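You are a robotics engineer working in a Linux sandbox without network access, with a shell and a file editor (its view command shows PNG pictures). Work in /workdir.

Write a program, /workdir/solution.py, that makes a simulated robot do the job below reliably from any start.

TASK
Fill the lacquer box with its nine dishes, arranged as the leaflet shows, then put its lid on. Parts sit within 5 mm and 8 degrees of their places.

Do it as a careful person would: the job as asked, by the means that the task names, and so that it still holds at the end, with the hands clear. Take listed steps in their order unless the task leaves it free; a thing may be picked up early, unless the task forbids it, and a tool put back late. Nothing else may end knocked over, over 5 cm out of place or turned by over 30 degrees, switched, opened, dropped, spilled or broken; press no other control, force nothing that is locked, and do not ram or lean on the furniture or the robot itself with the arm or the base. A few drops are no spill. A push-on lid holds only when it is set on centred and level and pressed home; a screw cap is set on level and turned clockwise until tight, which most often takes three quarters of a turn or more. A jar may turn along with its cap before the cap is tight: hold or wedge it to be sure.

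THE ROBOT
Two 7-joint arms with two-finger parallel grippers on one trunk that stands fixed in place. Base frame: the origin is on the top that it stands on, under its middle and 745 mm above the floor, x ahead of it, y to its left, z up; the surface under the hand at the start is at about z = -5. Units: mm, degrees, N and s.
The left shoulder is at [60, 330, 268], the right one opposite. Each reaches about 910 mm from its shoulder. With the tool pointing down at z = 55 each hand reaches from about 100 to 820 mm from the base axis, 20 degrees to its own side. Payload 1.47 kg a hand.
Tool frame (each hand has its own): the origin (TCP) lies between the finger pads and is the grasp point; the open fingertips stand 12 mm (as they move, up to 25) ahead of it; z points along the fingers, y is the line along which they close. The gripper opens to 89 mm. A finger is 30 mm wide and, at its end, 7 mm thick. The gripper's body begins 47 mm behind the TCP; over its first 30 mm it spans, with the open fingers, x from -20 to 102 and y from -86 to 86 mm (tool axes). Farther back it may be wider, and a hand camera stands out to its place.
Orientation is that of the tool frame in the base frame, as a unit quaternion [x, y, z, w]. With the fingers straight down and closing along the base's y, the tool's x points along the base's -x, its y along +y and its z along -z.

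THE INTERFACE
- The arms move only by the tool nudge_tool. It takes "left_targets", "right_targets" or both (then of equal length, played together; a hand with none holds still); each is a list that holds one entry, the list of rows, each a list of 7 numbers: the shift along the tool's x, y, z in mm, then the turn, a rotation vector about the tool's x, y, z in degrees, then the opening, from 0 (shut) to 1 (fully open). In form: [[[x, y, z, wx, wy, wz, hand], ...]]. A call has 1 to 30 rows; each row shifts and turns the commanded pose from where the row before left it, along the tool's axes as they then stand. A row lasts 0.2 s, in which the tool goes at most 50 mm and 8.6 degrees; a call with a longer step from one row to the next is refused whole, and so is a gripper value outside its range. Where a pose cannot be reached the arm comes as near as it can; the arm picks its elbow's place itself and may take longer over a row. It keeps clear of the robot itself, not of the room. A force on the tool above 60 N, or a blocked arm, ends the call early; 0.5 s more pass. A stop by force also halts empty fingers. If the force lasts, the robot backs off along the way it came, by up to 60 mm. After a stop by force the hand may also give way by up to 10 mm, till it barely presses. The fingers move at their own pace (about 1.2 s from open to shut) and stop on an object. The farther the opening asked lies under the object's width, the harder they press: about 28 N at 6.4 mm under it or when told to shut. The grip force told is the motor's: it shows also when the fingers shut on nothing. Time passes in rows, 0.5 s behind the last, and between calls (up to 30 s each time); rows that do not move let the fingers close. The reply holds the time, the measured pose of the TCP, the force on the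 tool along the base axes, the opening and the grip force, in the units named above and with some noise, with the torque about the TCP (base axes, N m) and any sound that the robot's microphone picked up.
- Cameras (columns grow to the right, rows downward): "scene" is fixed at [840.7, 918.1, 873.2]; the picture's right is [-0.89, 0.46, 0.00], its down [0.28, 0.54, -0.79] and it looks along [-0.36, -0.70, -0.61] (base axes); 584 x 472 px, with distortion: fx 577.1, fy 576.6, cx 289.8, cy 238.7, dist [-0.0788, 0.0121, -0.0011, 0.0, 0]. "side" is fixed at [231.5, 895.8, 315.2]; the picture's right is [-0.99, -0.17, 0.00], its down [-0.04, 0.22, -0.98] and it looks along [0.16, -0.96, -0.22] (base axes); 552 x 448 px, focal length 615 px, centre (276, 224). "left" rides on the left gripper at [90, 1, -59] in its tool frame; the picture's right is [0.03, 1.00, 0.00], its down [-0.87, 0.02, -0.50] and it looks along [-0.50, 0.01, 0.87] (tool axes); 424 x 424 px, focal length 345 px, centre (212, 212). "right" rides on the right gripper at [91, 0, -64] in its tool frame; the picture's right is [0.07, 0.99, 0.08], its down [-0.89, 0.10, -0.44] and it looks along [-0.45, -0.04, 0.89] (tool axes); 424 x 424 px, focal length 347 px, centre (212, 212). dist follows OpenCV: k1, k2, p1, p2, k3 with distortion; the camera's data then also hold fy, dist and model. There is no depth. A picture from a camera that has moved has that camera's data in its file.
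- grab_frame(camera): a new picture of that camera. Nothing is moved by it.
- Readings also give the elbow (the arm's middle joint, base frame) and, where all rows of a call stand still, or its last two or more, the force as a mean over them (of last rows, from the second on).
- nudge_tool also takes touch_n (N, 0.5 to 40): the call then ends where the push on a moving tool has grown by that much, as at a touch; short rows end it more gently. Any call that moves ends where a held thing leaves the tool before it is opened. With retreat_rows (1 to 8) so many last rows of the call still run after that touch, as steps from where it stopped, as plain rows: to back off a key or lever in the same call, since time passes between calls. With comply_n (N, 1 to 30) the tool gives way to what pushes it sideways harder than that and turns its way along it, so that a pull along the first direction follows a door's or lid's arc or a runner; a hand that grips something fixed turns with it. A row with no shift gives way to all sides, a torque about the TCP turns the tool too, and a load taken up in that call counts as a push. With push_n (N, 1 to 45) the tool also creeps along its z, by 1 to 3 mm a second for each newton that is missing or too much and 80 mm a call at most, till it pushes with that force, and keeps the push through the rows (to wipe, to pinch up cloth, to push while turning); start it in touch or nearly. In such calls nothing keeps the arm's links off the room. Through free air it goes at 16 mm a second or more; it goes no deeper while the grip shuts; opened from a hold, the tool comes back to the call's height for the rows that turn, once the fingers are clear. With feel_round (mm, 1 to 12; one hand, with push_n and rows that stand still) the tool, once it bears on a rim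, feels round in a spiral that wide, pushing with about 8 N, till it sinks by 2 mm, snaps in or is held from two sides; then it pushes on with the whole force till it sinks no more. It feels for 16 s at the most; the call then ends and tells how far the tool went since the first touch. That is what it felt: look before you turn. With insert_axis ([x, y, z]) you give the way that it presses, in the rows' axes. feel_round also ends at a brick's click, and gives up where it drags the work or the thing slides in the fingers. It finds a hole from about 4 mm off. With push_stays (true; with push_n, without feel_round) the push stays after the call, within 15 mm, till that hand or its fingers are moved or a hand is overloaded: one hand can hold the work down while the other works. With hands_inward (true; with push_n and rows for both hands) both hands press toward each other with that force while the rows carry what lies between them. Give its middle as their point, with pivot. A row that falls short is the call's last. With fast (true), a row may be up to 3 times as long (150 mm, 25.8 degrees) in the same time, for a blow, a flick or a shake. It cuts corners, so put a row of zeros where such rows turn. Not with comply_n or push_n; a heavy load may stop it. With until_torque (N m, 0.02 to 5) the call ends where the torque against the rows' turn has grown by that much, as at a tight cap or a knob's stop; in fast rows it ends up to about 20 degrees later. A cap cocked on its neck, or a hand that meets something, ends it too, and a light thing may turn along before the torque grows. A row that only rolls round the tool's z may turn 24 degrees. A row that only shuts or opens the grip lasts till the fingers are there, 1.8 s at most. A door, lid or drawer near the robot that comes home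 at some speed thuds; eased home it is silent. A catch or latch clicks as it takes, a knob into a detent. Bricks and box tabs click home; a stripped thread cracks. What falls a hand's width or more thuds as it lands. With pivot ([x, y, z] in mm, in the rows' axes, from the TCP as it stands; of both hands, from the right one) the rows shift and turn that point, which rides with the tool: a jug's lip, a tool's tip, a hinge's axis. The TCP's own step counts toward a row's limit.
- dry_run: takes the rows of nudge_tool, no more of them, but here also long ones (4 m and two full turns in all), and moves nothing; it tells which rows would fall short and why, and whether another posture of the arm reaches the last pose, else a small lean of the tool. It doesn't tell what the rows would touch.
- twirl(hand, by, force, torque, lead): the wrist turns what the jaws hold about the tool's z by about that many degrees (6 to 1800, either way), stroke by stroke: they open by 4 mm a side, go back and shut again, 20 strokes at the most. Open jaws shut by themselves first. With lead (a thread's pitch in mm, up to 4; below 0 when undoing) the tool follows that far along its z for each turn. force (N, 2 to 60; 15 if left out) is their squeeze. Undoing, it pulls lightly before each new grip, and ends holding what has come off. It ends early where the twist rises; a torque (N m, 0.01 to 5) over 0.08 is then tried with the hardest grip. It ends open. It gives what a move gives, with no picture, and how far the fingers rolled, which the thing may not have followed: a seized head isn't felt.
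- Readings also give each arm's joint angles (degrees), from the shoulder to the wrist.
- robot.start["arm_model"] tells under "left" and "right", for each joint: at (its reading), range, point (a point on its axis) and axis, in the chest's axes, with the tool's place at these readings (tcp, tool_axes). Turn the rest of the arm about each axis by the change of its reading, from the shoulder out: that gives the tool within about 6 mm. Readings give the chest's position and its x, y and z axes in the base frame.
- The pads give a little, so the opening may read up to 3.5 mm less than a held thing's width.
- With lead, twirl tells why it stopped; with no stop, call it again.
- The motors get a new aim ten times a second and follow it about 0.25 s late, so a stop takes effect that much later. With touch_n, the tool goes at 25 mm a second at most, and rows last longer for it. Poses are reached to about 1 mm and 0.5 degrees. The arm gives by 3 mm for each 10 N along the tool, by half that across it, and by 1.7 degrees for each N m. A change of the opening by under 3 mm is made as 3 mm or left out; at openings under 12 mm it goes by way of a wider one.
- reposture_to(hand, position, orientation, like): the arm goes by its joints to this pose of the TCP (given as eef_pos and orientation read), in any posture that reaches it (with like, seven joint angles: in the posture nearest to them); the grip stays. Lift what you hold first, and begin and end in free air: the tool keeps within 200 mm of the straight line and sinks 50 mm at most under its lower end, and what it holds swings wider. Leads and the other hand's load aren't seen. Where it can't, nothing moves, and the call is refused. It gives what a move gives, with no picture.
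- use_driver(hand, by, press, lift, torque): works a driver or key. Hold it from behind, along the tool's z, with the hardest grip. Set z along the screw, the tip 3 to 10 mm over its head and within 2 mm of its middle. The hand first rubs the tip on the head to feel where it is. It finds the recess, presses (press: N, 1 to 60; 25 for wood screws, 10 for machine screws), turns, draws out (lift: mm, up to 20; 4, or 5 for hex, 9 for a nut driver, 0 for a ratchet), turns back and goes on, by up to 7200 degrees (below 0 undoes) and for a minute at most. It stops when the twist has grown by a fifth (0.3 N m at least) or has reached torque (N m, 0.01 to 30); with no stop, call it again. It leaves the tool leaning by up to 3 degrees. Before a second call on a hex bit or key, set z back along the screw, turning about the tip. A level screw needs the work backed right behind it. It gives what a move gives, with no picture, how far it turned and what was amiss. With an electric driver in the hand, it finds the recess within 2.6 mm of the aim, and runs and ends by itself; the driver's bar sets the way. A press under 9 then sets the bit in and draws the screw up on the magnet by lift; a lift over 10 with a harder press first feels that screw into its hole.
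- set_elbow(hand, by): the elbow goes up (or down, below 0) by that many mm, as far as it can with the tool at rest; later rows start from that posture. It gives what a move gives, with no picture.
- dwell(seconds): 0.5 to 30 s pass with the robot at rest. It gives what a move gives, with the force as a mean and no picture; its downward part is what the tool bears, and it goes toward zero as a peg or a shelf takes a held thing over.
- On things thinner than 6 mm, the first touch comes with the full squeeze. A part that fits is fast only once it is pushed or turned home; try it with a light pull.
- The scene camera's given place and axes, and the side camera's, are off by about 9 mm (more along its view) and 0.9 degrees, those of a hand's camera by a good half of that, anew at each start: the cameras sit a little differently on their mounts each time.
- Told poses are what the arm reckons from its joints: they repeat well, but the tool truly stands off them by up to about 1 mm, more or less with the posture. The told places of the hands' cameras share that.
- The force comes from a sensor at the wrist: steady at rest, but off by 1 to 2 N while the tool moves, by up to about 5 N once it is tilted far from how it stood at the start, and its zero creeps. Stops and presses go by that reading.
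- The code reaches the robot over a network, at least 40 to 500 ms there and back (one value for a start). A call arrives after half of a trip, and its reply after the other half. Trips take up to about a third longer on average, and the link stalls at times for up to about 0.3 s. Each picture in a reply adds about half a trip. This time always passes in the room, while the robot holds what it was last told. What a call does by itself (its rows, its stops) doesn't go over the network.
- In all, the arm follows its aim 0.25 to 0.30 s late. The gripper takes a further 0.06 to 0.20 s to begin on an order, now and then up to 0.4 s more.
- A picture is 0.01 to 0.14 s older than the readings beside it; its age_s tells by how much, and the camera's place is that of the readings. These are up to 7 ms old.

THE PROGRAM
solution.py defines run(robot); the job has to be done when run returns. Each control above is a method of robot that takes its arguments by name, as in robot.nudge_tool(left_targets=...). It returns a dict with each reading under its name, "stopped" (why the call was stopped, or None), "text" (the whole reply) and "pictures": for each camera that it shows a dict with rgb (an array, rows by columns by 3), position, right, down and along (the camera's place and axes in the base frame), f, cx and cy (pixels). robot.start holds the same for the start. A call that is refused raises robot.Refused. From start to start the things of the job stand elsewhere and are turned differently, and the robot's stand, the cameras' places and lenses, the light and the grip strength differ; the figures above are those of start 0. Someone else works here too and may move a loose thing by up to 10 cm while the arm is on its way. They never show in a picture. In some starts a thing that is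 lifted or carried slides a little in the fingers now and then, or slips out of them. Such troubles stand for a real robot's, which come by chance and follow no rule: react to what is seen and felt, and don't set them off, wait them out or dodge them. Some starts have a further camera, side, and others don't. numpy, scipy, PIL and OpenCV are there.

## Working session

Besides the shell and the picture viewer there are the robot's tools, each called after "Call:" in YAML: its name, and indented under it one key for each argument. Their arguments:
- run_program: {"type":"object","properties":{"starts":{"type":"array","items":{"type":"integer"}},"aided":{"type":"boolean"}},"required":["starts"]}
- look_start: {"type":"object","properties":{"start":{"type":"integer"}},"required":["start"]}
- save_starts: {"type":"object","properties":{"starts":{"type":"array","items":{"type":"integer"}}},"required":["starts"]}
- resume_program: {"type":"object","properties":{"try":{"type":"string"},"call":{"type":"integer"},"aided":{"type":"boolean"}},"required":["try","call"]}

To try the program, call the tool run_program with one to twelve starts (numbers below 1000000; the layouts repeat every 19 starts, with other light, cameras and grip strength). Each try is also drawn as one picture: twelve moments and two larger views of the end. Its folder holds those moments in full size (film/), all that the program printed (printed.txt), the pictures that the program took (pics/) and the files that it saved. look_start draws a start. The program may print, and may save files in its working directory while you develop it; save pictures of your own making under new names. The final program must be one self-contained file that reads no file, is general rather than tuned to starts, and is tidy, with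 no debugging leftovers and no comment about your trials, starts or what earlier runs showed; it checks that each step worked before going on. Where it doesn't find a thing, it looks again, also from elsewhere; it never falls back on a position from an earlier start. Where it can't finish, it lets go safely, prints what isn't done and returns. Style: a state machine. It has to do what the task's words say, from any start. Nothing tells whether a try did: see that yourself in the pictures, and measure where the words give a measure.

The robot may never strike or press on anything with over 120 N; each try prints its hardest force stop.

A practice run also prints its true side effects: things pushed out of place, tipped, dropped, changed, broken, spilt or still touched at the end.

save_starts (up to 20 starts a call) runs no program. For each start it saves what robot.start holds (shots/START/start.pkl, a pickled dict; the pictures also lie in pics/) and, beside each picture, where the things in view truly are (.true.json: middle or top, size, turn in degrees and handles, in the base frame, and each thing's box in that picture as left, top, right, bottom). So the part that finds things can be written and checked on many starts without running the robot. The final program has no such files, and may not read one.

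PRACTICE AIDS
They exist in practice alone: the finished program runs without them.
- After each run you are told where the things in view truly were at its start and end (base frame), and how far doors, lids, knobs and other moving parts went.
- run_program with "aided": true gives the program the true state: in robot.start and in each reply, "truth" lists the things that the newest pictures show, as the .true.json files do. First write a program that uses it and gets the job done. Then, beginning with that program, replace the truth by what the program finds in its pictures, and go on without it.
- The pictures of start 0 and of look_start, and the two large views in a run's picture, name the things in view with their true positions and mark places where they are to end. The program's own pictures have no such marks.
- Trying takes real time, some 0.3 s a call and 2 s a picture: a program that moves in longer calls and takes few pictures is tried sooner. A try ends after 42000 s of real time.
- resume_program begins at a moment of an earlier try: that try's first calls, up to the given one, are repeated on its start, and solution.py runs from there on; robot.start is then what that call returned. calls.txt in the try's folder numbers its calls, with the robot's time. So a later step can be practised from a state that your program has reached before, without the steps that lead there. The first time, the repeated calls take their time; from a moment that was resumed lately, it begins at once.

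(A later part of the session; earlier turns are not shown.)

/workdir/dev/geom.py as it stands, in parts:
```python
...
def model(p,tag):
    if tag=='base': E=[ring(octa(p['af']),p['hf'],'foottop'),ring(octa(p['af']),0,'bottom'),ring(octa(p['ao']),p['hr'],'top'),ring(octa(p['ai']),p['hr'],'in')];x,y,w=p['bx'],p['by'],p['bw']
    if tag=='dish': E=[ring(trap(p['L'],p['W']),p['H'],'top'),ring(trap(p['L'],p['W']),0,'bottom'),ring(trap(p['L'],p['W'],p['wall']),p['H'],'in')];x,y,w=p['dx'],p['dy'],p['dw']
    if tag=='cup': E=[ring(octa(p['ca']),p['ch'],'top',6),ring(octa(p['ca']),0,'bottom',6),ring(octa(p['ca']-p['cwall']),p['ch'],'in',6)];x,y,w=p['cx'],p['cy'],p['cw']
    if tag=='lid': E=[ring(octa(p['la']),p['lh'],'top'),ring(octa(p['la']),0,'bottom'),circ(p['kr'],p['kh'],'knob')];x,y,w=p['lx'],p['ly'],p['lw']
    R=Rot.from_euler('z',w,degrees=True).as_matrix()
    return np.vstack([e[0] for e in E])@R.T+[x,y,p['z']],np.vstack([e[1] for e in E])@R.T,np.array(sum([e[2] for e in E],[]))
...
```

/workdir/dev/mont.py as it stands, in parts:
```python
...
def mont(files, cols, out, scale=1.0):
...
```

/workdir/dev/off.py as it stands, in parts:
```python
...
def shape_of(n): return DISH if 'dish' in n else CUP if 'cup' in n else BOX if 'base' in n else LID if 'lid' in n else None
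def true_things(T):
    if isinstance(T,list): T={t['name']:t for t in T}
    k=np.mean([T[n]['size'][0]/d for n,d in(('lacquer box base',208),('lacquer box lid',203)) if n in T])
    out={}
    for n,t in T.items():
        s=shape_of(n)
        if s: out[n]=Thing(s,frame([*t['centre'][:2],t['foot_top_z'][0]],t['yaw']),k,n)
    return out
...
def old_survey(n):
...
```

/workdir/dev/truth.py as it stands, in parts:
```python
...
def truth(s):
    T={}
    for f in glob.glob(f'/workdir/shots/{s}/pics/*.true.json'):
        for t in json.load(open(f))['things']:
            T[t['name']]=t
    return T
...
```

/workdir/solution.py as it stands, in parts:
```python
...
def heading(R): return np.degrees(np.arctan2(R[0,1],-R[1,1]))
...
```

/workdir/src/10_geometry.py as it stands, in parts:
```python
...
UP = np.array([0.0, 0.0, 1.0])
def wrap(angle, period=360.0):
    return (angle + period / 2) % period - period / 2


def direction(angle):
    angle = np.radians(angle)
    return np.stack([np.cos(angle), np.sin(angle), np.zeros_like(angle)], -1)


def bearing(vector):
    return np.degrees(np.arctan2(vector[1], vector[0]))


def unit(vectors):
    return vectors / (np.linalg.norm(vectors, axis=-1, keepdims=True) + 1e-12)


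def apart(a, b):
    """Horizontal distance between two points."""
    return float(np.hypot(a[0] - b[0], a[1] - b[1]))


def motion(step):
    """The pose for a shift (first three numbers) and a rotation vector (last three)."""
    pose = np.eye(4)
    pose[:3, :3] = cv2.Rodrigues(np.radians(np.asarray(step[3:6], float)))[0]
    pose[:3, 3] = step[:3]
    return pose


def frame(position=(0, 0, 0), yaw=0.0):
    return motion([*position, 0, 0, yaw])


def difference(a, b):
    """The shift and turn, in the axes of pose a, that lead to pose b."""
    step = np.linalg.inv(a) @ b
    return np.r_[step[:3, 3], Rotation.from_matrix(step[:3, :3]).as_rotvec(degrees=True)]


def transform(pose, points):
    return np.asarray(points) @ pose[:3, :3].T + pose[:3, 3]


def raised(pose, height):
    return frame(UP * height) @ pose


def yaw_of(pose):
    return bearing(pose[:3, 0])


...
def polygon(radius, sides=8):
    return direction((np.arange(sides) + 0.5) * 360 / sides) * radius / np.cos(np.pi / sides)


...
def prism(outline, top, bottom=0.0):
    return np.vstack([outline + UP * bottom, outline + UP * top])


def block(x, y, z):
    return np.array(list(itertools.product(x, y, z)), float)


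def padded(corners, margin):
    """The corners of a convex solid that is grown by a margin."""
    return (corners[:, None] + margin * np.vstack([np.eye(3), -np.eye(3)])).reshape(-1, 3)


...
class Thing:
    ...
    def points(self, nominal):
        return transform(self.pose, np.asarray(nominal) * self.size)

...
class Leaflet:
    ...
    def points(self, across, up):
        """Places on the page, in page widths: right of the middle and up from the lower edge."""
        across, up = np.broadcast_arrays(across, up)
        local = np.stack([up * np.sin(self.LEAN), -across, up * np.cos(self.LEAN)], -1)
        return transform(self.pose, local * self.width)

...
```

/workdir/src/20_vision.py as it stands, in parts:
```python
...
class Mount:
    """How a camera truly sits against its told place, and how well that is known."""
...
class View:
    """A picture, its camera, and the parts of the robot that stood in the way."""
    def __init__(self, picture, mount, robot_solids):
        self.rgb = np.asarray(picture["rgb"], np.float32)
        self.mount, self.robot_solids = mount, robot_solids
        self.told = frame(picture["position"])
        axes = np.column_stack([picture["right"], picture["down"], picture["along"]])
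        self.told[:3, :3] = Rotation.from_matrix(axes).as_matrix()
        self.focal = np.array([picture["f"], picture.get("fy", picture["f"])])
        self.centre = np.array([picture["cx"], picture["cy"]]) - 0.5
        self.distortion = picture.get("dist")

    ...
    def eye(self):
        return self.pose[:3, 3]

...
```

```bash
cd /workdir && cat dev/common.py dev/kin.py dev/off.py dev/t.py dev/truth.py solution.py
```

```text
import numpy as np, pickle, cv2
from scipy.spatial.transform import Rotation as Rot
SH={'left':np.array([60,330.]),'right':np.array([60,-330.])}
def wrap(a,p=360): return (a+p/2)%p-p/2
def pose(r,h): return np.array(r[h+'_eef_pos'],float), Rot.from_quat(r[h+'_orientation']).as_matrix()
def down(head=180,pitch=0):
    # head: direction of the tool's x (camera side); pitch>0 leans the fingers toward the camera side
    return Rot.from_euler('z',head,degrees=True).as_matrix()@Rot.from_euler('y',-pitch,degrees=True).as_matrix()@np.diag([1.,-1,-1])
def heading(R): return np.degrees(np.arctan2(R[0,1],-R[1,1]))
def az(h,p): d=np.array(p[:2])-SH[h]; return np.degrees(np.arctan2(d[1],d[0]))
class Rig:
    def __init__(s,robot): s.robot=robot; s.r=robot.start; s.open={'left':1,'right':1}; s.shots=[]
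    def rep(s,h,tag=''):
        print(tag,h,s.r[h+'_eef_pos'],s.r[h+'_orientation'],s.r['stopped'],'t',s.r['time'],'F',s.r[h+'_contact_force'],s.r[h+'_wrist_torque'],'gap',s.r[h+'_finger_gap'],s.r[h+'_grasp_force'])
    def raw(s,h,rows,tag='',**kw):
        s.r=s.robot.nudge_tool(**{h+'_targets':[rows]},**kw); s.rep(h,tag)
    def move(s,h,p,R=None,op=None,step=40,hold=0,**kw):
        p0,R0=pose(s.r,h); R=R0 if R is None else R; p=np.array(p,float)
        if op is not None: s.open[h]=op
        dh=(az(h,p)+wrap(heading(R)-az(h,p)))-(az(h,p0)+wrap(heading(R0)-az(h,p0)))
        Z=lambda a: Rot.from_euler('z',a,degrees=True).as_matrix()
        w=Rot.from_matrix(R0.T@Z(-dh)@R).as_rotvec()
        n=int(max(1,np.ceil(np.linalg.norm(p-p0)/step),np.ceil(np.hypot(dh,np.degrees(np.linalg.norm(w)))/8)))
        Rs=[Z(dh*i/n)@R0@Rot.from_rotvec(w*i/n).as_matrix() for i in range(n+1)]
        rows=[[*map(float,Rs[i].T@(p-p0)/n),*map(float,Rot.from_matrix(Rs[i].T@Rs[i+1]).as_rotvec(degrees=True)),s.open[h]] for i in range(n)]
        rows+= [[0,0,0,0,0,0,s.open[h]]]*hold
        for i in range(0,len(rows),30):
            s.r=s.robot.nudge_tool(**{h+'_targets':[rows[i:i+30]]},**kw)
            if s.r['stopped']: break
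        p1,R1=pose(s.r,h)
        print('move',h,p.round(1),'err',(p1-p).round(1),np.degrees(Rot.from_matrix(R1@R.T).as_rotvec()).round(2),s.r['stopped'],'t',s.r['time'],'F',s.r[h+'_contact_force'],'gap',s.r[h+'_finger_gap'],s.r[h+'_grasp_force'],[int(v) for v in s.r[h+'_joint angles']])
        return s.r
    def shot(s,c,tag=''):
        r=s.robot.grab_frame(camera=c); d=dict(r['pictures'][c]); d['tag']=tag; d['cam']=c; d['truth']=r.get('truth'); d['reading']={k:v for k,v in s.r.items() if k not in('pictures','truth')}; s.shots.append(d); return d
    def save(s): pickle.dump(s.shots,open('shots.pkl','wb'))
    def look(s,h,target,dist,R,tag=''):
        cam=np.array([90,0,-61.]); al=np.array([-.47,0,.88])
        s.move(h,np.array(target)-R@(cam+al*dist),R,hold=1); return s.shot(h,tag)
import numpy as np, cv2
from scipy.spatial.transform import Rotation as Rot
class Chain:
    def __init__(s,m,chest):
        s.at=np.array(m['at']); s.lo,s.hi=np.array(m['range']).T; s.pt=np.array(m['point'])+chest
        s.ax=np.array(m['axis']); s.ax/=np.linalg.norm(s.ax,axis=1)[:,None]; s.tcp=np.array(m['tcp'])+chest; s.R0=np.array(m['tool_axes']).T
        s.side=np.sign(s.ax[0,2])
    def fk(s,q):
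        R=np.eye(3);t=np.zeros(3);P=[];A=[]
        for p,a,d in zip(s.pt,s.ax,np.radians(q-s.at)):
            P.append(R@p+t);A.append(R@a); R=R@cv2.Rodrigues(a*d)[0]; t=P[-1]-R@p
        return R@s.tcp+t,R@s.R0,np.array(P),np.array(A)
    def pen(s,q):
        w=np.array([0,0,1/30,0,1/120,0,0]); m=np.array([25,25,25,14,25,25,25.])
        over=np.maximum(0,q-(s.hi-m))+np.minimum(0,q-(s.lo+m)); b=3/m*(over!=0)
        return ((w*q)**2+(b*over)**2).sum(), w*w*q+b*b*over, w*w+b*b
    def ik(s,p,R,q):
        q=np.array(q,float)
        for it in range(60):
            t,Q,P,A=s.fk(q); e=np.r_[p-t,200*cv2.Rodrigues(R@Q.T)[0].ravel()]
            J=np.radians(np.vstack([np.cross(A,t-P).T,200*A.T])); c,g,H=s.pen(q)
            d=np.linalg.solve(J.T@J+np.diag(H+1e-3+1e-4*(e@e)),J.T@e-g)
            d*=min(1,20/abs(d).max()); q=np.clip(q+d,s.lo+1,s.hi-1)
            if abs(d).max()<.2: break
        return q,np.linalg.norm(e),c,it
    def all(s,p,R):
        d=p-s.pt[0]; a=np.degrees(np.arctan2(d[1],d[0])); rel=np.degrees(np.arctan2(R[0,1],-R[1,1]))-a
        out=[]
        for j5,j6 in((0,50),(140,-25),(-140,-25)):
            out.append(s.ik(p,R,[s.side*a,0,0,140,j5,j6,(-s.side*rel-j5+180)%360-180]))
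        return out
"""offline helpers: load the src parts and saved shots"""
import sys,glob,pickle,os,time
sys.path.insert(0,'/workdir/dev')
for f in sorted(glob.glob('/workdir/src/*.py')): exec(compile(open(f).read(),f,'exec'))
from truth import truth
from mont import mont
np.set_printoptions(precision=2,suppress=True,linewidth=170)
def shape_of(n): return DISH if 'dish' in n else CUP if 'cup' in n else BOX if 'base' in n else LID if 'lid' in n else None
def true_things(T):
    if isinstance(T,list): T={t['name']:t for t in T}
    k=np.mean([T[n]['size'][0]/d for n,d in(('lacquer box base',208),('lacquer box lid',203)) if n in T])
    out={}
    for n,t in T.items():
        s=shape_of(n)
        if s: out[n]=Thing(s,frame([*t['centre'][:2],t['foot_top_z'][0]],t['yaw']),k,n)
    return out
def draw(view,things,scale=2,solids=(),flip=True,gamma=.75):
    im=cv2.resize((255*(view.rgb[...,::-1]/255)**gamma).astype(np.uint8),None,fx=scale,fy=scale,interpolation=cv2.INTER_CUBIC)
    for t in things:
        for tr in traces_of(t,[view],solids):
            w=tr.match(np.zeros(6),1.2)[1]
            for q,ww in zip(tr.pixels,w): cv2.circle(im,tuple((((q+.5)*scale-.5)*16).astype(int)),18,(0,255,0) if ww>.4 else (255,80,255),-1,cv2.LINE_AA,4)
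    return im[::-1,::-1].copy() if flip else im
def old_survey(n):
    import kin
    S=pickle.load(open(f'/workdir/runs/008_start{n}/shots.pkl','rb')); st=pickle.load(open(f'/workdir/shots/{n}/start.pkl','rb'))
    M={c:Mount() for c in('left','right')}; V=[]
    for s in S:
        if s['cam']=='scene': continue
        h=s['cam']; r=s['reading']; T=frame(r[h+'_eef_pos']); T[:3,:3]=Rotation.from_quat(r[h+'_orientation']).as_matrix()
        sol=finger_solids(T,r[h+'_finger_gap'])
        for g in M:
            P=kin.Chain(st['arm_model'][g],np.array(st['chest position'])).fk(np.array(r[g+'_joint angles']))[2]
            sol.append(prism(polygon(60)+P[0]*[1,1,0],200)); sol.append(prism(polygon(105)+P[0]*[1,1,0],330,200))
        V.append(View(s,M[h],sol))
    return V
from off import *
for n in (1,2,3,5,7,8,11,14,15,16,17,18):
    V=old_survey(n); T=truth(n); TT=true_things(T)
    t0=time.time(); L,c=find_leaflet(V,Chart((-100,-800),(1000,800),8),-5); t1=time.time()
    t=T['lacquer box leaflet']; yaw=t['yaw']+90; p=np.array(t['centre'])-direction(yaw)*t['size'][1]/2
    print(n,'leaf',round(c,2),((L.pose[:3,3]-p)@frame(yaw=yaw)[:3,:3])[:2],round(yaw_of(L.pose)-yaw),L.width-t['size'][0],round(t1-t0,1),end=' | ')
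    F=find_outlines(BOX,(.92,.96,1,1.04,1.08),V,L.solids(),Chart((-50,-650),(800,650),4),-5,4,3); b=TT['lacquer box base']
    print('box',[(round(f.quality,2),round(apart(f.position,b.position))) for f in F],round(wrap(yaw_of(F[0].pose)-yaw_of(b.pose),45),1),round(F[0].size-b.size,3),round(time.time()-t1,1))
    t1=time.time(); l=TT['lacquer box lid']
    F=find_outlines(LID,[b.size],V,L.solids()+b.solids(),Chart((-150,-850),(950,850),4),b.position[2],4,3)
    print('   lid',[(round(f.quality,2),round(apart(f.position,l.position))) for f in F],round(time.time()-t1,1))
    for sh,cnt in((DISH,12),(CUP,3)):
        t1=time.time();F=find_outlines(sh,[b.size],V,L.solids()+b.solids()+l.solids(),Chart((-150,-750),(800,750),2.5),b.position[2],2.5,cnt)
        o=[]
        for f in F:
            m=min(TT.values(),key=lambda t:apart(t.position,f.position)); d=apart(m.position,f.position)
            o.append(f'{f.quality:.2f}:{m.name[:6]},{d:.0f},{wrap(yaw_of(f.pose)-yaw_of(m.pose),sh.period):.0f}' if d<45 else f'{f.quality:.2f}:X{f.position[:2].astype(int)}')
        print('   ',' '.join(o),round(time.time()-t1,1))
import json,glob,pickle
def truth(s):
    T={}
    for f in glob.glob(f'/workdir/shots/{s}/pics/*.true.json'):
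        for t in json.load(open(f))['things']:
            T[t['name']]=t
    return T
if __name__=='__main__':
  import numpy as np
  for s in range(20):
    T=truth(s); st=pickle.load(open(f'shots/{s}/start.pkl','rb'))
    print(s,len(T),list(st['pictures']),st['left_eef_pos'],st['right_eef_pos'], st['pictures']['left']['f'],st['pictures']['right']['f'],st['pictures']['left']['rgb'].shape)
    print('   ',' | '.join(f"{n.split()[-1]} {[int(v) for v in T[n]['centre']]} {[int(v) for v in T[n]['size']]} {T[n]['yaw']}" for n in ['lacquer box base','lacquer box lid','lacquer box leaflet','pine nut cup','walnut dish'] if n in T), T['lacquer box base']['foot_top_z'])
  P=np.array([t['centre'] for s in range(20) for n,t in truth(s).items() if 'dish' in n or 'cup' in n])
  print(P.min(0),P.max(0))
  print(set(n for s in range(20) for n in truth(s)))
  import cv2
  im=np.full((900,1300,3),255,np.uint8)
  def px(p): return (int(650-p[1]),int(850-p[0]))
  for s in range(19):
    for n,t in truth(s).items():
        c=(0,0,255) if 'base' in n else (0,0,0) if 'lid' in n else (255,0,0) if 'leaf' in n else (0,160,0) if 'dish' in n else (0,200,200)
        cv2.circle(im,px(t['centre']),6,c,-1)
        if 'leaf' in n:
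            a=np.radians(t['yaw']); u=np.array([np.cos(a),np.sin(a)]); v=np.array([-u[1],u[0]]); c0=np.array(t['centre'][:2])
            cv2.polylines(im,[np.array([px(c0+i*u*t['size'][0]/2+j*v*t['size'][1]/2) for i,j in[(1,1),(1,-1),(-1,-1),(-1,1)]])],True,(255,200,200))
  for y in (330,-330): cv2.circle(im,px((60,y)),63,(100,100,100),2)
  for x in range(0,900,100): cv2.putText(im,str(x),px((x,640)),0,0.5,(0,0,0))
  for y in range(-600,700,100): cv2.putText(im,str(y),px((-30,y)),0,0.5,(0,0,0))
  cv2.imwrite('view/a.png',im)
import numpy as np, pickle, cv2
from scipy.spatial.transform import Rotation as Rot
SH={'left':np.array([60,330.]),'right':np.array([60,-330.])}
def wrap(a,p=360): return (a+p/2)%p-p/2
def pose(r,h): return np.array(r[h+'_eef_pos'],float), Rot.from_quat(r[h+'_orientation']).as_matrix()
def down(head=180,pitch=0):
    # head: direction of the tool's x (camera side); pitch>0 leans the fingers toward the camera side
    return Rot.from_euler('z',head,degrees=True).as_matrix()@Rot.from_euler('y',-pitch,degrees=True).as_matrix()@np.diag([1.,-1,-1])
def heading(R): return np.degrees(np.arctan2(R[0,1],-R[1,1]))
def az(h,p): d=np.array(p[:2])-SH[h]; return np.degrees(np.arctan2(d[1],d[0]))
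class Rig:
    def __init__(s,robot): s.robot=robot; s.r=robot.start; s.open={'left':1,'right':1}; s.shots=[]
    def rep(s,h,tag=''):
        print(tag,h,s.r[h+'_eef_pos'],s.r[h+'_orientation'],s.r['stopped'],'t',s.r['time'],'F',s.r[h+'_contact_force'],s.r[h+'_wrist_torque'],'gap',s.r[h+'_finger_gap'],s.r[h+'_grasp_force'])
    def raw(s,h,rows,tag='',**kw):
        s.r=s.robot.nudge_tool(**{h+'_targets':[rows]},**kw); s.rep(h,tag)
    def move(s,h,p,R=None,op=None,step=40,hold=0,**kw):
        p0,R0=pose(s.r,h); R=R0 if R is None else R; p=np.array(p,float)
        if op is not None: s.open[h]=op
        dh=(az(h,p)+wrap(heading(R)-az(h,p)))-(az(h,p0)+wrap(heading(R0)-az(h,p0)))
        Z=lambda a: Rot.from_euler('z',a,degrees=True).as_matrix()
        w=Rot.from_matrix(R0.T@Z(-dh)@R).as_rotvec()
        n=int(max(1,np.ceil(np.linalg.norm(p-p0)/step),np.ceil(np.hypot(dh,np.degrees(np.linalg.norm(w)))/8)))
        Rs=[Z(dh*i/n)@R0@Rot.from_rotvec(w*i/n).as_matrix() for i in range(n+1)]
        rows=[[*map(float,Rs[i].T@(p-p0)/n),*map(float,Rot.from_matrix(Rs[i].T@Rs[i+1]).as_rotvec(degrees=True)),s.open[h]] for i in range(n)]
        rows+= [[0,0,0,0,0,0,s.open[h]]]*hold
        for i in range(0,len(rows),30):
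            s.r=s.robot.nudge_tool(**{h+'_targets':[rows[i:i+30]]},**kw)
            if s.r['stopped']: break
        p1,R1=pose(s.r,h)
        print('move',h,p.round(1),'err',(p1-p).round(1),np.degrees(Rot.from_matrix(R1@R.T).as_rotvec()).round(2),s.r['stopped'],'t',s.r['time'],'F',s.r[h+'_contact_force'],'gap',s.r[h+'_finger_gap'],s.r[h+'_grasp_force'],[int(v) for v in s.r[h+'_joint angles']])
        return s.r
    def shot(s,c,tag=''):
        r=s.robot.grab_frame(camera=c); d=dict(r['pictures'][c]); d['tag']=tag; d['cam']=c; d['truth']=r.get('truth'); d['reading']={k:v for k,v in s.r.items() if k not in('pictures','truth')}; s.shots.append(d); return d
    def save(s): pickle.dump(s.shots,open('shots.pkl','wb'))
    def look(s,h,target,dist,R,tag=''):
        cam=np.array([90,0,-61.]); al=np.array([-.47,0,.88])
        s.move(h,np.array(target)-R@(cam+al*dist),R,hold=1); return s.shot(h,tag)
import numpy as np, cv2
from scipy.spatial.transform import Rotation as Rot
class Chain:
    def __init__(s,m,chest):
        s.at=np.array(m['at']); s.lo,s.hi=np.array(m['range']).T; s.pt=np.array(m['point'])+chest
        s.ax=np.array(m['axis']); s.ax/=np.linalg.norm(s.ax,axis=1)[:,None]; s.tcp=np.array(m['tcp'])+chest; s.R0=np.array(m['tool_axes']).T
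        s.side=np.sign(s.ax[0,2])
    def fk(s,q):
        R=np.eye(3);t=np.zeros(3);P=[];A=[]
        for p,a,d in zip(s.pt,s.ax,np.radians(q-s.at)):
            P.append(R@p+t);A.append(R@a); R=R@cv2.Rodrigues(a*d)[0]; t=P[-1]-R@p
        return R@s.tcp+t,R@s.R0,np.array(P),np.array(A)
    def pen(s,q):
        w=np.array([0,0,1/30,0,1/120,0,0]); m=np.array([25,25,25,14,25,25,25.])
        over=np.maximum(0,q-(s.hi-m))+np.minimum(0,q-(s.lo+m)); b=3/m*(over!=0)
        return ((w*q)**2+(b*over)**2).sum(), w*w*q+b*b*over, w*w+b*b
    def ik(s,p,R,q):
        q=np.array(q,float)
        for it in range(60):
            t,Q,P,A=s.fk(q); e=np.r_[p-t,200*cv2.Rodrigues(R@Q.T)[0].ravel()]
            J=np.radians(np.vstack([np.cross(A,t-P).T,200*A.T])); c,g,H=s.pen(q)
            d=np.linalg.solve(J.T@J+np.diag(H+1e-3+1e-4*(e@e)),J.T@e-g)
            d*=min(1,20/abs(d).max()); q=np.clip(q+d,s.lo+1,s.hi-1)
            if abs(d).max()<.2: break
        return q,np.linalg.norm(e),c,it
    def all(s,p,R):
        d=p-s.pt[0]; a=np.degrees(np.arctan2(d[1],d[0])); rel=np.degrees(np.arctan2(R[0,1],-R[1,1]))-a
        out=[]
        for j5,j6 in((0,50),(140,-25),(-140,-25)):
            out.append(s.ik(p,R,[s.side*a,0,0,140,j5,j6,(-s.side*rel-j5+180)%360-180]))
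        return out
def run(robot):
    import builtins; builtins_print=builtins.print
    g=Rig(robot); globals()['print']=lambda *a,**k:None
    for h,sg in (('left',1),('right',-1)):
        C=Chain(robot.start['arm_model'][h],np.array(robot.start['chest position']))
        g.move(h,pose(g.r,h)[0]+[-20,0,100])
        p=np.array([300,210*sg,430.]); R=down(az(h,p)-sg*144)
        q=C.all(p,R)[0][0]
        g.r=robot.reposture_to(hand=h,position=p.tolist(),orientation=Rot.from_matrix(R).as_quat().tolist(),like=q.tolist())
    g.shot('scene','survey')
    for k in range(5):
        if k: g.r=robot.nudge_tool(left_targets=[[[0,0,0,0,0,-12,1]]*6+[[0,0,0,0,0,0,1]]],right_targets=[[[0,0,0,0,0,12,1]]*6+[[0,0,0,0,0,0,1]]])
        g.shot('left','survey'); g.shot('right','survey')
    builtins_print(g.r['left_joint angles'],g.r['right_joint angles'])
    g.save()
```

View /workdir/start0/pics/000_scene.png

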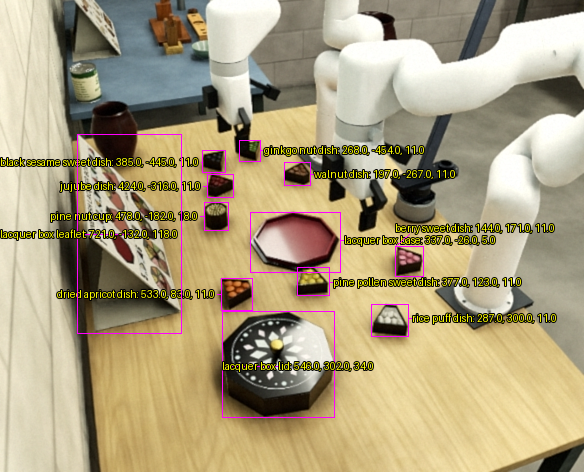

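```bash
cd /workdir && cat dev/mont.py && ls runs/008_start2/pics runs/004_start0/pics | head -80 && cd dev && python -c "
from off import *
V=old_survey(2)
mont([v.rgb[...,::-1].astype(np.uint8) for v in V],5,'/workdir/view/a.png',0.9)
"
```

```text
import sys, cv2, numpy as np
def mont(files, cols, out, scale=1.0):
    ims=[cv2.imread(f) if isinstance(f,str) else f for f in files]
    h=max(i.shape[0] for i in ims); w=max(i.shape[1] for i in ims)
    rows=(len(ims)+cols-1)//cols
    M=np.zeros((rows*h,cols*w,3),np.uint8)
    for k,i in enumerate(ims):
        r,c=divmod(k,cols); M[r*h:r*h+i.shape[0],c*w:c*w+i.shape[1]]=i
    if scale!=1: M=cv2.resize(M,None,fx=scale,fy=scale,interpolation=cv2.INTER_CUBIC if scale>1 else cv2.INTER_AREA)
    cv2.imwrite(out,M)
if __name__=='__main__':
    mont(sys.argv[4:],int(sys.argv[2]),sys.argv[1],float(sys.argv[3]))
runs/004_start0/pics:
000_left.json
000_left.png
000_right.json
000_right.png
000_scene.json
000_scene.png
000_side.json
000_side.png
007_right.json
007_right.png
010_right.json
010_right.png
012_right.json
012_right.png
015_right.json
015_right.png
017_right.json
017_right.png
020_right.json
020_right.png
022_right.json
022_right.png
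025_right.json
025_right.png
027_right.json
027_right.png
030_right.json
030_right.png
032_right.json
032_right.png
035_right.json
035_right.png
037_right.json
037_right.png
040_right.json
040_right.png
042_right.json
042_right.png
045_right.json
045_right.png
047_right.json
047_right.png
050_right.json
050_right.png
052_right.json
052_right.png
058_left.json
058_left.png
061_left.json
061_left.png
063_left.json
063_left.png
066_left.json
066_left.png
068_left.json
068_left.png
071_left.json
071_left.png
073_left.json
073_left.png
077_left.json
077_left.png
079_left.json
079_left.png
082_left.json
082_left.png
084_left.json
084_left.png
086_left.json
086_left.png
089_left.json
089_left.png
091_left.json
091_left.png

runs/008_start2/pics:
000_left.json
000_left.png
000_right.json
```

View /workdir/view/a.png

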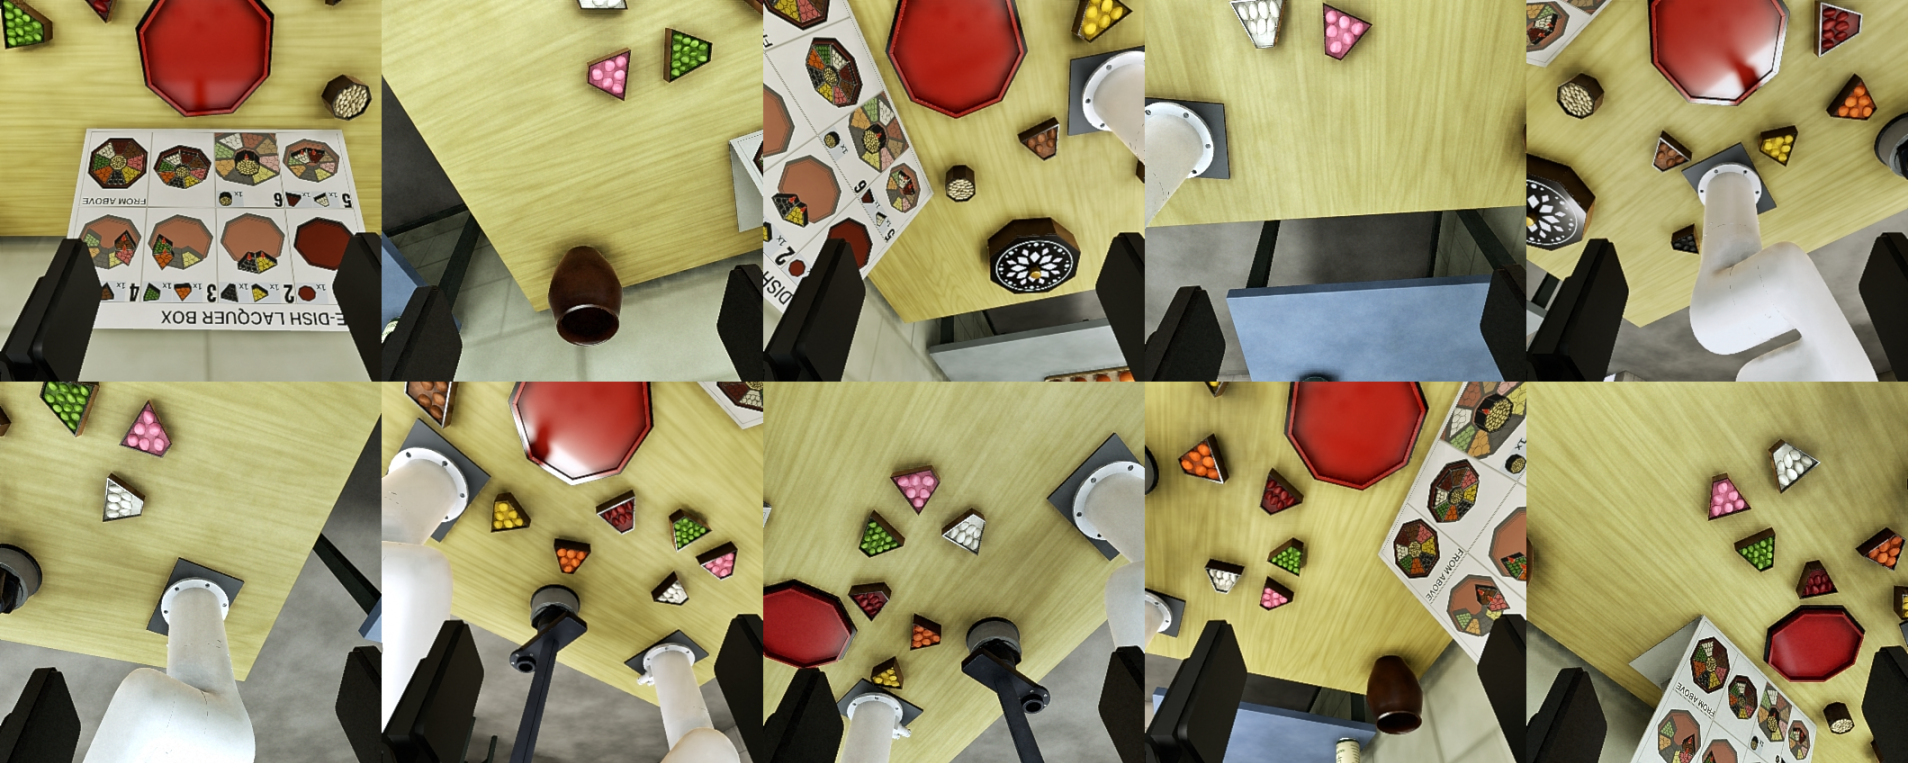

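```bash
cd /workdir/dev && cat > t.py <<'E'
from off import *
st=pickle.load(open('/workdir/shots/0/start.pkl','rb'))
m=st['arm_model']['right']; print(m['range']); 
T=frame(m['tcp']); T[:3,:3]=np.array(m['tool_axes']).T
print(transform(np.linalg.inv(T),np.array(m['point'])), np.array(m['point'])+st['chest position'])
def dist(sol,p):
    e=ConvexHull(sol).equations; return (p@e[:,:3].T+e[:,3]).max(1).min()
for s in range(20):
    T=truth(s); TT=true_things(T); L=T['lacquer box leaflet']; yaw=L['yaw']+90
    others=[n for n in T if not shape_of(n) and 'leaflet' not in n]
    P=[t for t in TT.values() if t.shape in(DISH,CUP)]
    back=np.array(L['centre'])+direction(yaw)*L['size'][1]/2
    fc=[]
    for t in P:
        if t.shape is DISH:
            pts=t.points(block([-29.2,29.2],np.linspace(-15,15,7),[15]))
            fc.append(min(dist(prism(o.points(o.shape.foot),90,-90),pts) for o in TT.values() if o is not t))
    print(s,'boxyaw-leaf',round(wrap(T['lacquer box base']['yaw']-L['yaw'])),'others',[(n,[int(v) for v in T[n]['centre'][:2]],int(min(apart(T[n]['centre'],t.position) for t in TT.values()))) for n in others],'wall',int(min((back-t.position)@direction(yaw) for t in TT.values())),'sh',[int((back-[60,y,0])@direction(yaw)) for y in(330,-330)],'finger room',int(min(fc)))
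E
python t.py
```

```text
[[-175.0, 175.0], [-116.0, 118.0], [-175.0, 175.0], [-3.0, 181.0], [-175.0, 175.0], [-95.0, 178.0], [-175.0, 175.0]]
[[ 392.52 -232.19   10.53]
 [ 392.52 -232.19   10.53]
 [ 411.55 -241.82 -281.78]
 [ 366.4  -215.2  -285.57]
 [  65.5   -38.43 -246.81]
 [  65.5   -38.43 -246.81]
 [  -0.05    0.07 -149.8 ]] [[  60.1 -330.   268. ]
 [  60.1 -330.   268. ]
 [  41.  -339.6  560.3]
 [  86.1 -312.9  564.1]
 [ 386.7 -135.6  525.4]
 [ 386.7 -135.6  525.4]
 [ 452.2  -97.   428.4]]
0 boxyaw-leaf -173 others [] wall 305 sh [807, 716] finger room 17
1 boxyaw-leaf 3 others [] wall 225 sh [758, 544] finger room 35
2 boxyaw-leaf -175 others [('shed crock', [666, -263], 374)] wall 269 sh [567, 647] finger room 36
3 boxyaw-leaf 8 others [('shed crock', [701, -417], 250)] wall 254 sh [611, 680] finger room 17
4 boxyaw-leaf -10 others [] wall 238 sh [664, 721] finger room 23
5 boxyaw-leaf -12 others [] wall 263 sh [666, 825] finger room 36
6 boxyaw-leaf 165 others [] wall 239 sh [731, 777] finger room 29
7 boxyaw-leaf 0 others [] wall 253 sh [688, 630] finger room 14
8 boxyaw-leaf -1 others [] wall 244 sh [462, 772] finger room 39
9 boxyaw-leaf 0 others [] wall 294 sh [711, 757] finger room 38
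10 boxyaw-leaf 169 others [] wall 278 sh [792, 655] finger room 13
11 boxyaw-leaf -61 others [] wall 159 sh [659, 796] finger room 18
12 boxyaw-leaf -96 others [] wall 214 sh [642, 813] finger room 36
13 boxyaw-leaf -1 others [('shed crock', [693, -557], 308)] wall 245 sh [747, 735] finger room 26
14 boxyaw-leaf -2 others [] wall 154 sh [783, 668] finger room 21
15 boxyaw-leaf -2 others [] wall 222 sh [762, 256] finger room 32
16 boxyaw-leaf 120 others [] wall 307 sh [742, 662] finger room 31
17 boxyaw-leaf 150 others [('shed crock', [594, -417], 315)] wall 269 sh [783, 657] finger room 33
18 boxyaw-leaf -164 others [('shed crock', [678, -647], 343)] wall 260 sh [703, 714] finger room 22
19 boxyaw-leaf -173 others [] wall 305 sh [807, 716] finger room 17
```

```bash
cd /workdir && cat > src/30_arm.py <<'E'
# ---------------------------------------------------------------- the arms

FULL_GAP = 88.8
MAST = [prism(polygon(53), 100), block([-70, 78], [-42, 42], [95, 125]),
        block([-60, 15], [-25, 25], [100, 900])]


def hand_pose(position, heading):
    """The tool pointing down, with its camera side toward a heading."""
    return frame(position, heading) @ np.diag([1.0, -1.0, -1.0, 1.0])


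def fingertip(gap):
    """How far the fingertips stand ahead of the TCP at an opening."""
    gaps, lengths = [0, 22, 40, 56, 71, 80, 89], [24.8, 25.3, 24.4, 22.2, 18.7, 15.8, 12.2]
    return float(np.interp(gap, gaps, lengths))


def hand_balls(gap):
    """The fingers, gripper, camera and wrist as balls (middle and radius) in the tool's axes."""
    tip, inner = fingertip(gap), gap / 2
    half = [(x, inner + 3.5, tip - 3.5, 3.5) for x in (-12, -6, 0, 6, 12)]
    half += [(x, inner + 6, tip - 15, 7) for x in (-5, 5)]
    half += [(0, inner + 10, tip - 50, 18), (0, 55, -78, 32)]
    middle = [(0, 0, -80, 36), (55, 0, -75, 26), (98, 0, -72, 27)]
    middle += [(0, 0, z, 55) for z in (-135, -185, -235)]
    return np.vstack([half, np.array(half) * [1, -1, 1, 1], middle])


class Space:
    """Convex obstacles that a hand has to keep clear of."""

    def __init__(self, solids):
        self.hulls = [ConvexHull(corners).equations for corners in solids]

    def clearance(self, balls, poses):
        middles = np.array([transform(pose, balls[:, :3]) for pose in poses])
        return min(((middles @ hull[:, :3].T + hull[:, 3]).max(-1) - balls[:, 3]).min()
                   for hull in self.hulls)


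class Chain:
    """An arm's kinematics. Folding the wrist over (fold 1 or -1) reaches close to its base."""

    def __init__(self, model, chest):
        self.start = np.array(model["at"])
        self.low, self.high = np.array(model["range"]).T
        self.pivots = transform(chest, model["point"])
        self.axes = unit(np.array(model["axis"]) @ chest[:3, :3].T)
        self.tool = chest @ pose_from(model["tcp"], model["tool_axes"])
        self.sense = np.sign(self.axes[0, 2])

    def forward(self, joints):
        """The tool's pose and each joint's pivot and axis."""
        pose, pivots, axes = np.eye(4), [], []
        for pivot, axis, change in zip(self.pivots, self.axes, joints - self.start):
            pivots.append(transform(pose, pivot))
            axes.append(pose[:3, :3] @ axis)
            pose[:3, :3] = pose[:3, :3] @ cv2.Rodrigues(axis * np.radians(change))[0]
            pose[:3, 3] = pivots[-1] - pose[:3, :3] @ pivot
        return pose @ self.tool, np.array(pivots), np.array(axes)

    def posture(self, goal, fold=0):
        """Joint angles for a pose, with the elbow up and clear of the limits; None if too far."""
        swing = bearing(goal[:3, 3] - self.pivots[0])
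        roll = wrap(self.sense * (swing - yaw_of(goal)) - 140 * fold)
        joints = np.array([self.sense * swing, 0, 0, 140, 140 * fold, -25 if fold else 50, roll])
        centring = np.array([0, 0, 1 / 30, 0, 1 / 120, 0, 0]) ** 2
        margins = np.array([25, 25, 25, 14, 25, 25, 25])
        for _ in range(60):
            tool, pivots, axes = self.forward(joints)
            turn = cv2.Rodrigues(goal[:3, :3] @ tool[:3, :3].T)[0].ravel()
            miss = np.r_[goal[:3, 3] - tool[:3, 3], 200 * turn]
            jacobian = np.radians(np.hstack([np.cross(axes, tool[:3, 3] - pivots), 200 * axes])).T
            excess = joints - np.clip(joints, self.low + margins, self.high - margins)
            barrier = (excess != 0) * (3 / margins) ** 2
            damping = np.diag(centring + barrier + 1e-3 + 1e-4 * (miss @ miss))
            step = np.linalg.solve(jacobian.T @ jacobian + damping,
                                   jacobian.T @ miss - centring * joints - barrier * excess)
            longest = np.abs(step).max()
            if longest < 0.2:
                break
            joints = np.clip(joints + step * min(1, 20 / longest), self.low + 1, self.high - 1)
        return joints if np.linalg.norm(miss) < 2 else None


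class Arm:
    """One arm with its gripper and camera."""

    def __init__(self, rig, name):
        start = rig.robot.start
        self.rig, self.name = rig, name
        self.side = 1 if name == "left" else -1
        chest = pose_from(start["chest position"], start["chest axes"])
        self.chain = Chain(start["arm_model"][name], chest)
        self.base = self.chain.pivots[0] * [1, 1, 0]
        self.mount = Mount()
        self.asked_gap = FULL_GAP
        self.fold = 0

    def reading(self, what):
        return np.array(self.rig.readings[f"{self.name}_{what}"], float)

    @property
    def tool(self):
        axes = Rotation.from_quat(self.reading("orientation")).as_matrix().T
        return pose_from(self.reading("eef_pos"), axes)

    @property
    def gap(self):
        return float(self.reading("finger_gap"))

    def finger_solids(self):
        tip, inner = fingertip(self.gap), self.gap / 2
        pieces = (block([-15.5, 15.5], [inner, inner + 7], [tip - 39, tip]),
                  block([-10, 10], [inner, inner + 13], [tip - 39, tip - 8]),
                  block([-15, 15], [inner - 8, inner + 24], [tip - 60, tip - 36]))
        return [transform(self.tool, piece * [1, side, 1]) for piece in pieces for side in (1, -1)]

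    def column_solids(self):
        pieces = prism(polygon(63), 180), prism(polygon(105), 340, 180)
        return [self.base + corners for corners in pieces]

    def link_solids(self):
        tool, pivots, _ = self.chain.forward(self.reading("joint angles"))
        links = [padded(pivots[pair], 85) for pair in ([1, 2], [3, 4], [5, 6])]
        return links + [transform(tool, block([-50, 125], [-86, 86], [-150, 25]))]

    def polar(self, pose):
        """A pose as swing, radius and height about the arm's base, and the roll of the wrist."""
        swing, middle = bearing(pose[:3, 3] - self.base), 140 * self.side * self.fold
        roll = middle + wrap(yaw_of(pose) - swing - middle)
        return np.array([swing, apart(pose[:3, 3], self.base), pose[2, 3], roll])

    def pose_at(self, swing, radius, height, roll):
        return hand_pose(self.base + direction(swing) * radius + UP * height, swing + roll)

    def arc(self, start, goal, height, bulge, delay):
        """Poses that rise to a height, swing round the arm's base and come down at the goal."""
        first, last = self.polar(start), self.polar(goal)
        poses = []
        for share in np.linspace(0, 1, 2 + int(np.abs((last - first) / [6, 30, 1e9, 20]).max())):
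            swing, radius, _, roll = first + (last - first) * [share, share, 0, share ** delay]
            poses.append(self.pose_at(swing, radius + bulge * np.sin(np.pi * share), height, roll))
        return poses + [goal]

    def rows(self, poses, pace, turn=8.0):
        rows, here = [], self.tool
        for goal in poses:
            step = difference(here, goal)
            count = int(max(np.linalg.norm(step[:3]) / pace, np.linalg.norm(step[3:]) / turn)) + 1
            for remaining in range(count, 0, -1):
                step = difference(here, goal) / remaining
                here = here @ motion(step)
                rows.append([*step.tolist(), self.asked_gap / FULL_GAP])
        return rows

    def send(self, rows, **options):
        """Play rows; tells whether they ran without a stop."""
        for first in range(0, len(rows), 30):
            targets = {f"{self.name}_targets": [rows[first:first + 30]]}
            self.rig.readings = self.rig.robot.nudge_tool(**targets, **options)
            if self.rig.readings["stopped"]:
                return False
        return True

    def move(self, *poses, pace=40.0, **options):
        """Go through the poses in straight lines; tells whether the last one was reached."""
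        finished = self.send(self.rows(poses, pace), **options)
        return finished and np.abs(difference(self.tool, poses[-1])).max() < 5

    def can_follow(self, poses):
        rows = self.rows(poses[::-1][::1 + len(poses) // 30][::-1], 1e4, 360)
        return "short" not in self.rig.robot.dry_run(**{f"{self.name}_targets": [rows]})["text"]

    def set_gap(self, gap):
        self.asked_gap = float(np.clip(gap, 0, FULL_GAP))
        self.send([[0, 0, 0, 0, 0, 0, self.asked_gap / FULL_GAP]] * 3)

    def reposture(self, goal, fold=0):
        """Go to a pose by the joints, in the posture that the kinematics prefer."""
        joints = self.chain.posture(goal, fold)
        if joints is None:
            return False
        try:
            self.rig.readings = self.rig.robot.reposture_to(
                hand=self.name, position=goal[:3, 3].tolist(), like=joints.tolist(),
                orientation=Rotation.from_matrix(goal[:3, :3]).as_quat().tolist())
        except self.rig.robot.Refused:
            return False
        self.fold = fold
        return True

    def look(self):
        picture = self.rig.robot.grab_frame(camera=self.name)["pictures"][self.name]
        own = self.finger_solids() + self.link_solids()[:1]
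        return View(picture, self.mount, own + self.rig.solids(self))


class Rig:
    """The robot: its two arms and their newest readings."""

    def __init__(self, robot):
        self.robot, self.readings = robot, robot.start
        self.arms = [Arm(self, "left"), Arm(self, "right")]

    def other(self, arm):
        return self.arms[1 - self.arms.index(arm)]

    def solids(self, arm):
        """The parts of the robot that can be in one hand's way."""
        other = self.other(arm)
        return MAST + arm.column_solids() + other.column_solids() + other.link_solids()
E
python - <<'E'
s=open('/workdir/src/10_geometry.py').read()
s=s.replace('''def difference(a, b):''','''def pose_from(position, axes):
    pose = frame(position)
    pose[:3, :3] = Rotation.from_matrix(np.transpose(axes)).as_matrix()
    return pose


def difference(a, b):''')
open('/workdir/src/10_geometry.py','w').write(s)
s=open('/workdir/src/20_vision.py').read()
s=s.replace('''        self.told = frame(picture["position"])
        axes = np.column_stack([picture["right"], picture["down"], picture["along"]])
        self.told[:3, :3] = Rotation.from_matrix(axes).as_matrix()
''','''        axes = [picture["right"], picture["down"], picture["along"]]
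        self.told = pose_from(picture["position"], axes)
''')
open('/workdir/src/20_vision.py','w').write(s)
E
cat > dev/hooks.py <<'E'


# ======== development hooks (not part of the final program)
import pickle as _pk, time as _time, traceback as _tb
np.set_printoptions(precision=1, suppress=True, linewidth=200)
class _Log:
    def __init__(s, robot):
        s._r = robot; s.start = robot.start; s.Refused = robot.Refused; s.log = [('start', {}, dict(robot.start))]; s.truth = {}
        s._t(robot.start)
    def _t(s, r):
        for t in r.get('truth') or []: s.truth[t['name']] = t
    def __getattr__(s, n):
        f = getattr(s._r, n)
        def g(**k):
            try: r = f(**k)
            except s.Refused as e:
                s.log.append((n, k, 'REFUSED ' + str(e))); print('REFUSED', n, str(e)[:150]); raise
            s.log.append((n, k, dict(r))); s._t(r); return r
        return g
_run = run
def run(robot):
    L = _Log(robot)
    try: _run(L)
    except Exception: print(_tb.format_exc()[-900:])
    finally: _pk.dump(L.log, open('log.pkl', 'wb'))
E
cat > dev/build.sh <<'E'
#!/bin/bash
# build.sh [extra files]: concatenates src parts (and extras) into solution.py
cd /workdir
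python - "$@" <<'P'
import sys,glob
parts=[open(f).read().strip('\n') for f in sorted(glob.glob('src/*.py'))+sys.argv[1:]]
open('solution.py','w').write('\n\n\n'.join(parts)+'\n')
compile(open('solution.py').read(),'solution.py','exec')
P
E
chmod +x dev/build.sh
cat > dev/exp1.py <<'E'
def run(robot):
    rig=Rig(robot)
    for c in robot.start['pictures']: pass
    def TT(n):
        t=robot.truth[n]; return frame([*t['centre'][:2],t['foot_top_z'][0]],t['yaw'])
    k=robot.truth['lacquer box base']['size'][0]/208
    def go(a,goal,h=None):
        ok=a.move(*a.arc(a.tool,goal,h or max(a.tool[2,3],goal[2,3]),0,1))
        if not ok: print('  short',difference(a.tool,goal),rig.readings['stopped'])
    def park(a):
        go(a,a.pose_at(50*a.side,230,330,-90*a.side))
    for a in rig.arms: park(a)
    robot.grab_frame(camera='scene')
    print(robot.truth['walnut dish'])
    names=['black sesame sweet dish','dried apricot dish','ginkgo nut dish','rice puff dish','jujube dish','walnut dish','berry sweet dish','pine pollen sweet dish','pine nut cup','lacquer box lid']
    done=[];last=None
    for s in (7,0,1,2,6,5,3,4,8,9):
        n=names[s]; B=TT('lacquer box base'); B=frame(B[:3,3],wrap(yaw_of(B),45)); P=TT(n)
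        if s<8:
            G=B@frame(yaw=-45*s)@frame([60.3*k,0,7.5*k]); w=58.4*k; top=32*k
            l,r=((s-1)%8 in done),((s+1)%8 in done); off=4.5*(r-l); depth=9 if l and r else 14; turns=(90,-90); sym=[0]
        elif s==8: G=B@frame([0,0,7.5*k]); w=58*k; top=47*k; off=0; depth=12; turns=range(0,360,45); sym=turns
        else: G=B@frame([0,0,7*k]); w=26*k; top=81*k; off=0; depth=16; turns=range(0,360,45); sym=turns
        best=None
        for a in rig.arms:
            for t in turns:
              for y in sym:
                H=hand_pose([0,off,top-depth+fingertip(w)],t); G2=G@frame(yaw=y); p,q=a.polar(P@H),a.polar(G2@H)
                c=max(abs(p[1]-430),abs(q[1]-430))+max(abs(p[3]),abs(q[3]))*.3+1000*(max(abs(p[3]),abs(q[3]))>170)
                if best is None or c<best[0]: best=c,a,H,G2
        c,a,H,G=best
        if last not in(None,a): park(last)
        last=a; a.asked_gap=w+14
        go(a,raised(P@H,110)); a.reposture(a.tool); a.move(raised(P@H,35)); a.look(); P=TT(n); a.move(raised(P@H,25))
        ok=a.move(P@H,touch_n=4); e=difference(P@H,a.tool); a.set_gap(w-8); print(n,a.name,ok,e,'gap',a.gap,w,a.reading('grasp_force')); f0=a.reading('contact_force')
        a.move(raised(a.tool,15)); a.look(); print('   weight',a.reading('contact_force')-f0,'inhand',difference(a.tool@np.linalg.inv(H),TT(n)))
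        hv=(42,42,55)[max(s-7,0)]
        go(a,raised(G@H,hv),(P@H)[2,3]+100); a.look(); print('   inhand',difference(a.tool@np.linalg.inv(H),TT(n)))
        d=difference(a.tool@np.linalg.inv(H),TT(n)); H=np.linalg.inv(frame([d[0],d[1],0],d[5]))@H
        a.move(raised(G@H,hv-6)); ok=a.move(raised(G@H,-3),pace=3,touch_n=3); print('   down',ok,difference(G@H,a.tool),a.reading('contact_force'))
        a.set_gap(w+6); a.move(raised(a.tool,30)); a.asked_gap=FULL_GAP; a.move(raised(a.tool,60)); a.look(); print('   placed',difference(G,TT(n)),'box',difference(B,TT('lacquer box base'))[:2],rig.readings['time'])
    park(a)
E
dev/build.sh dev/exp1.py dev/hooks.py
```

```text
(no output)
```

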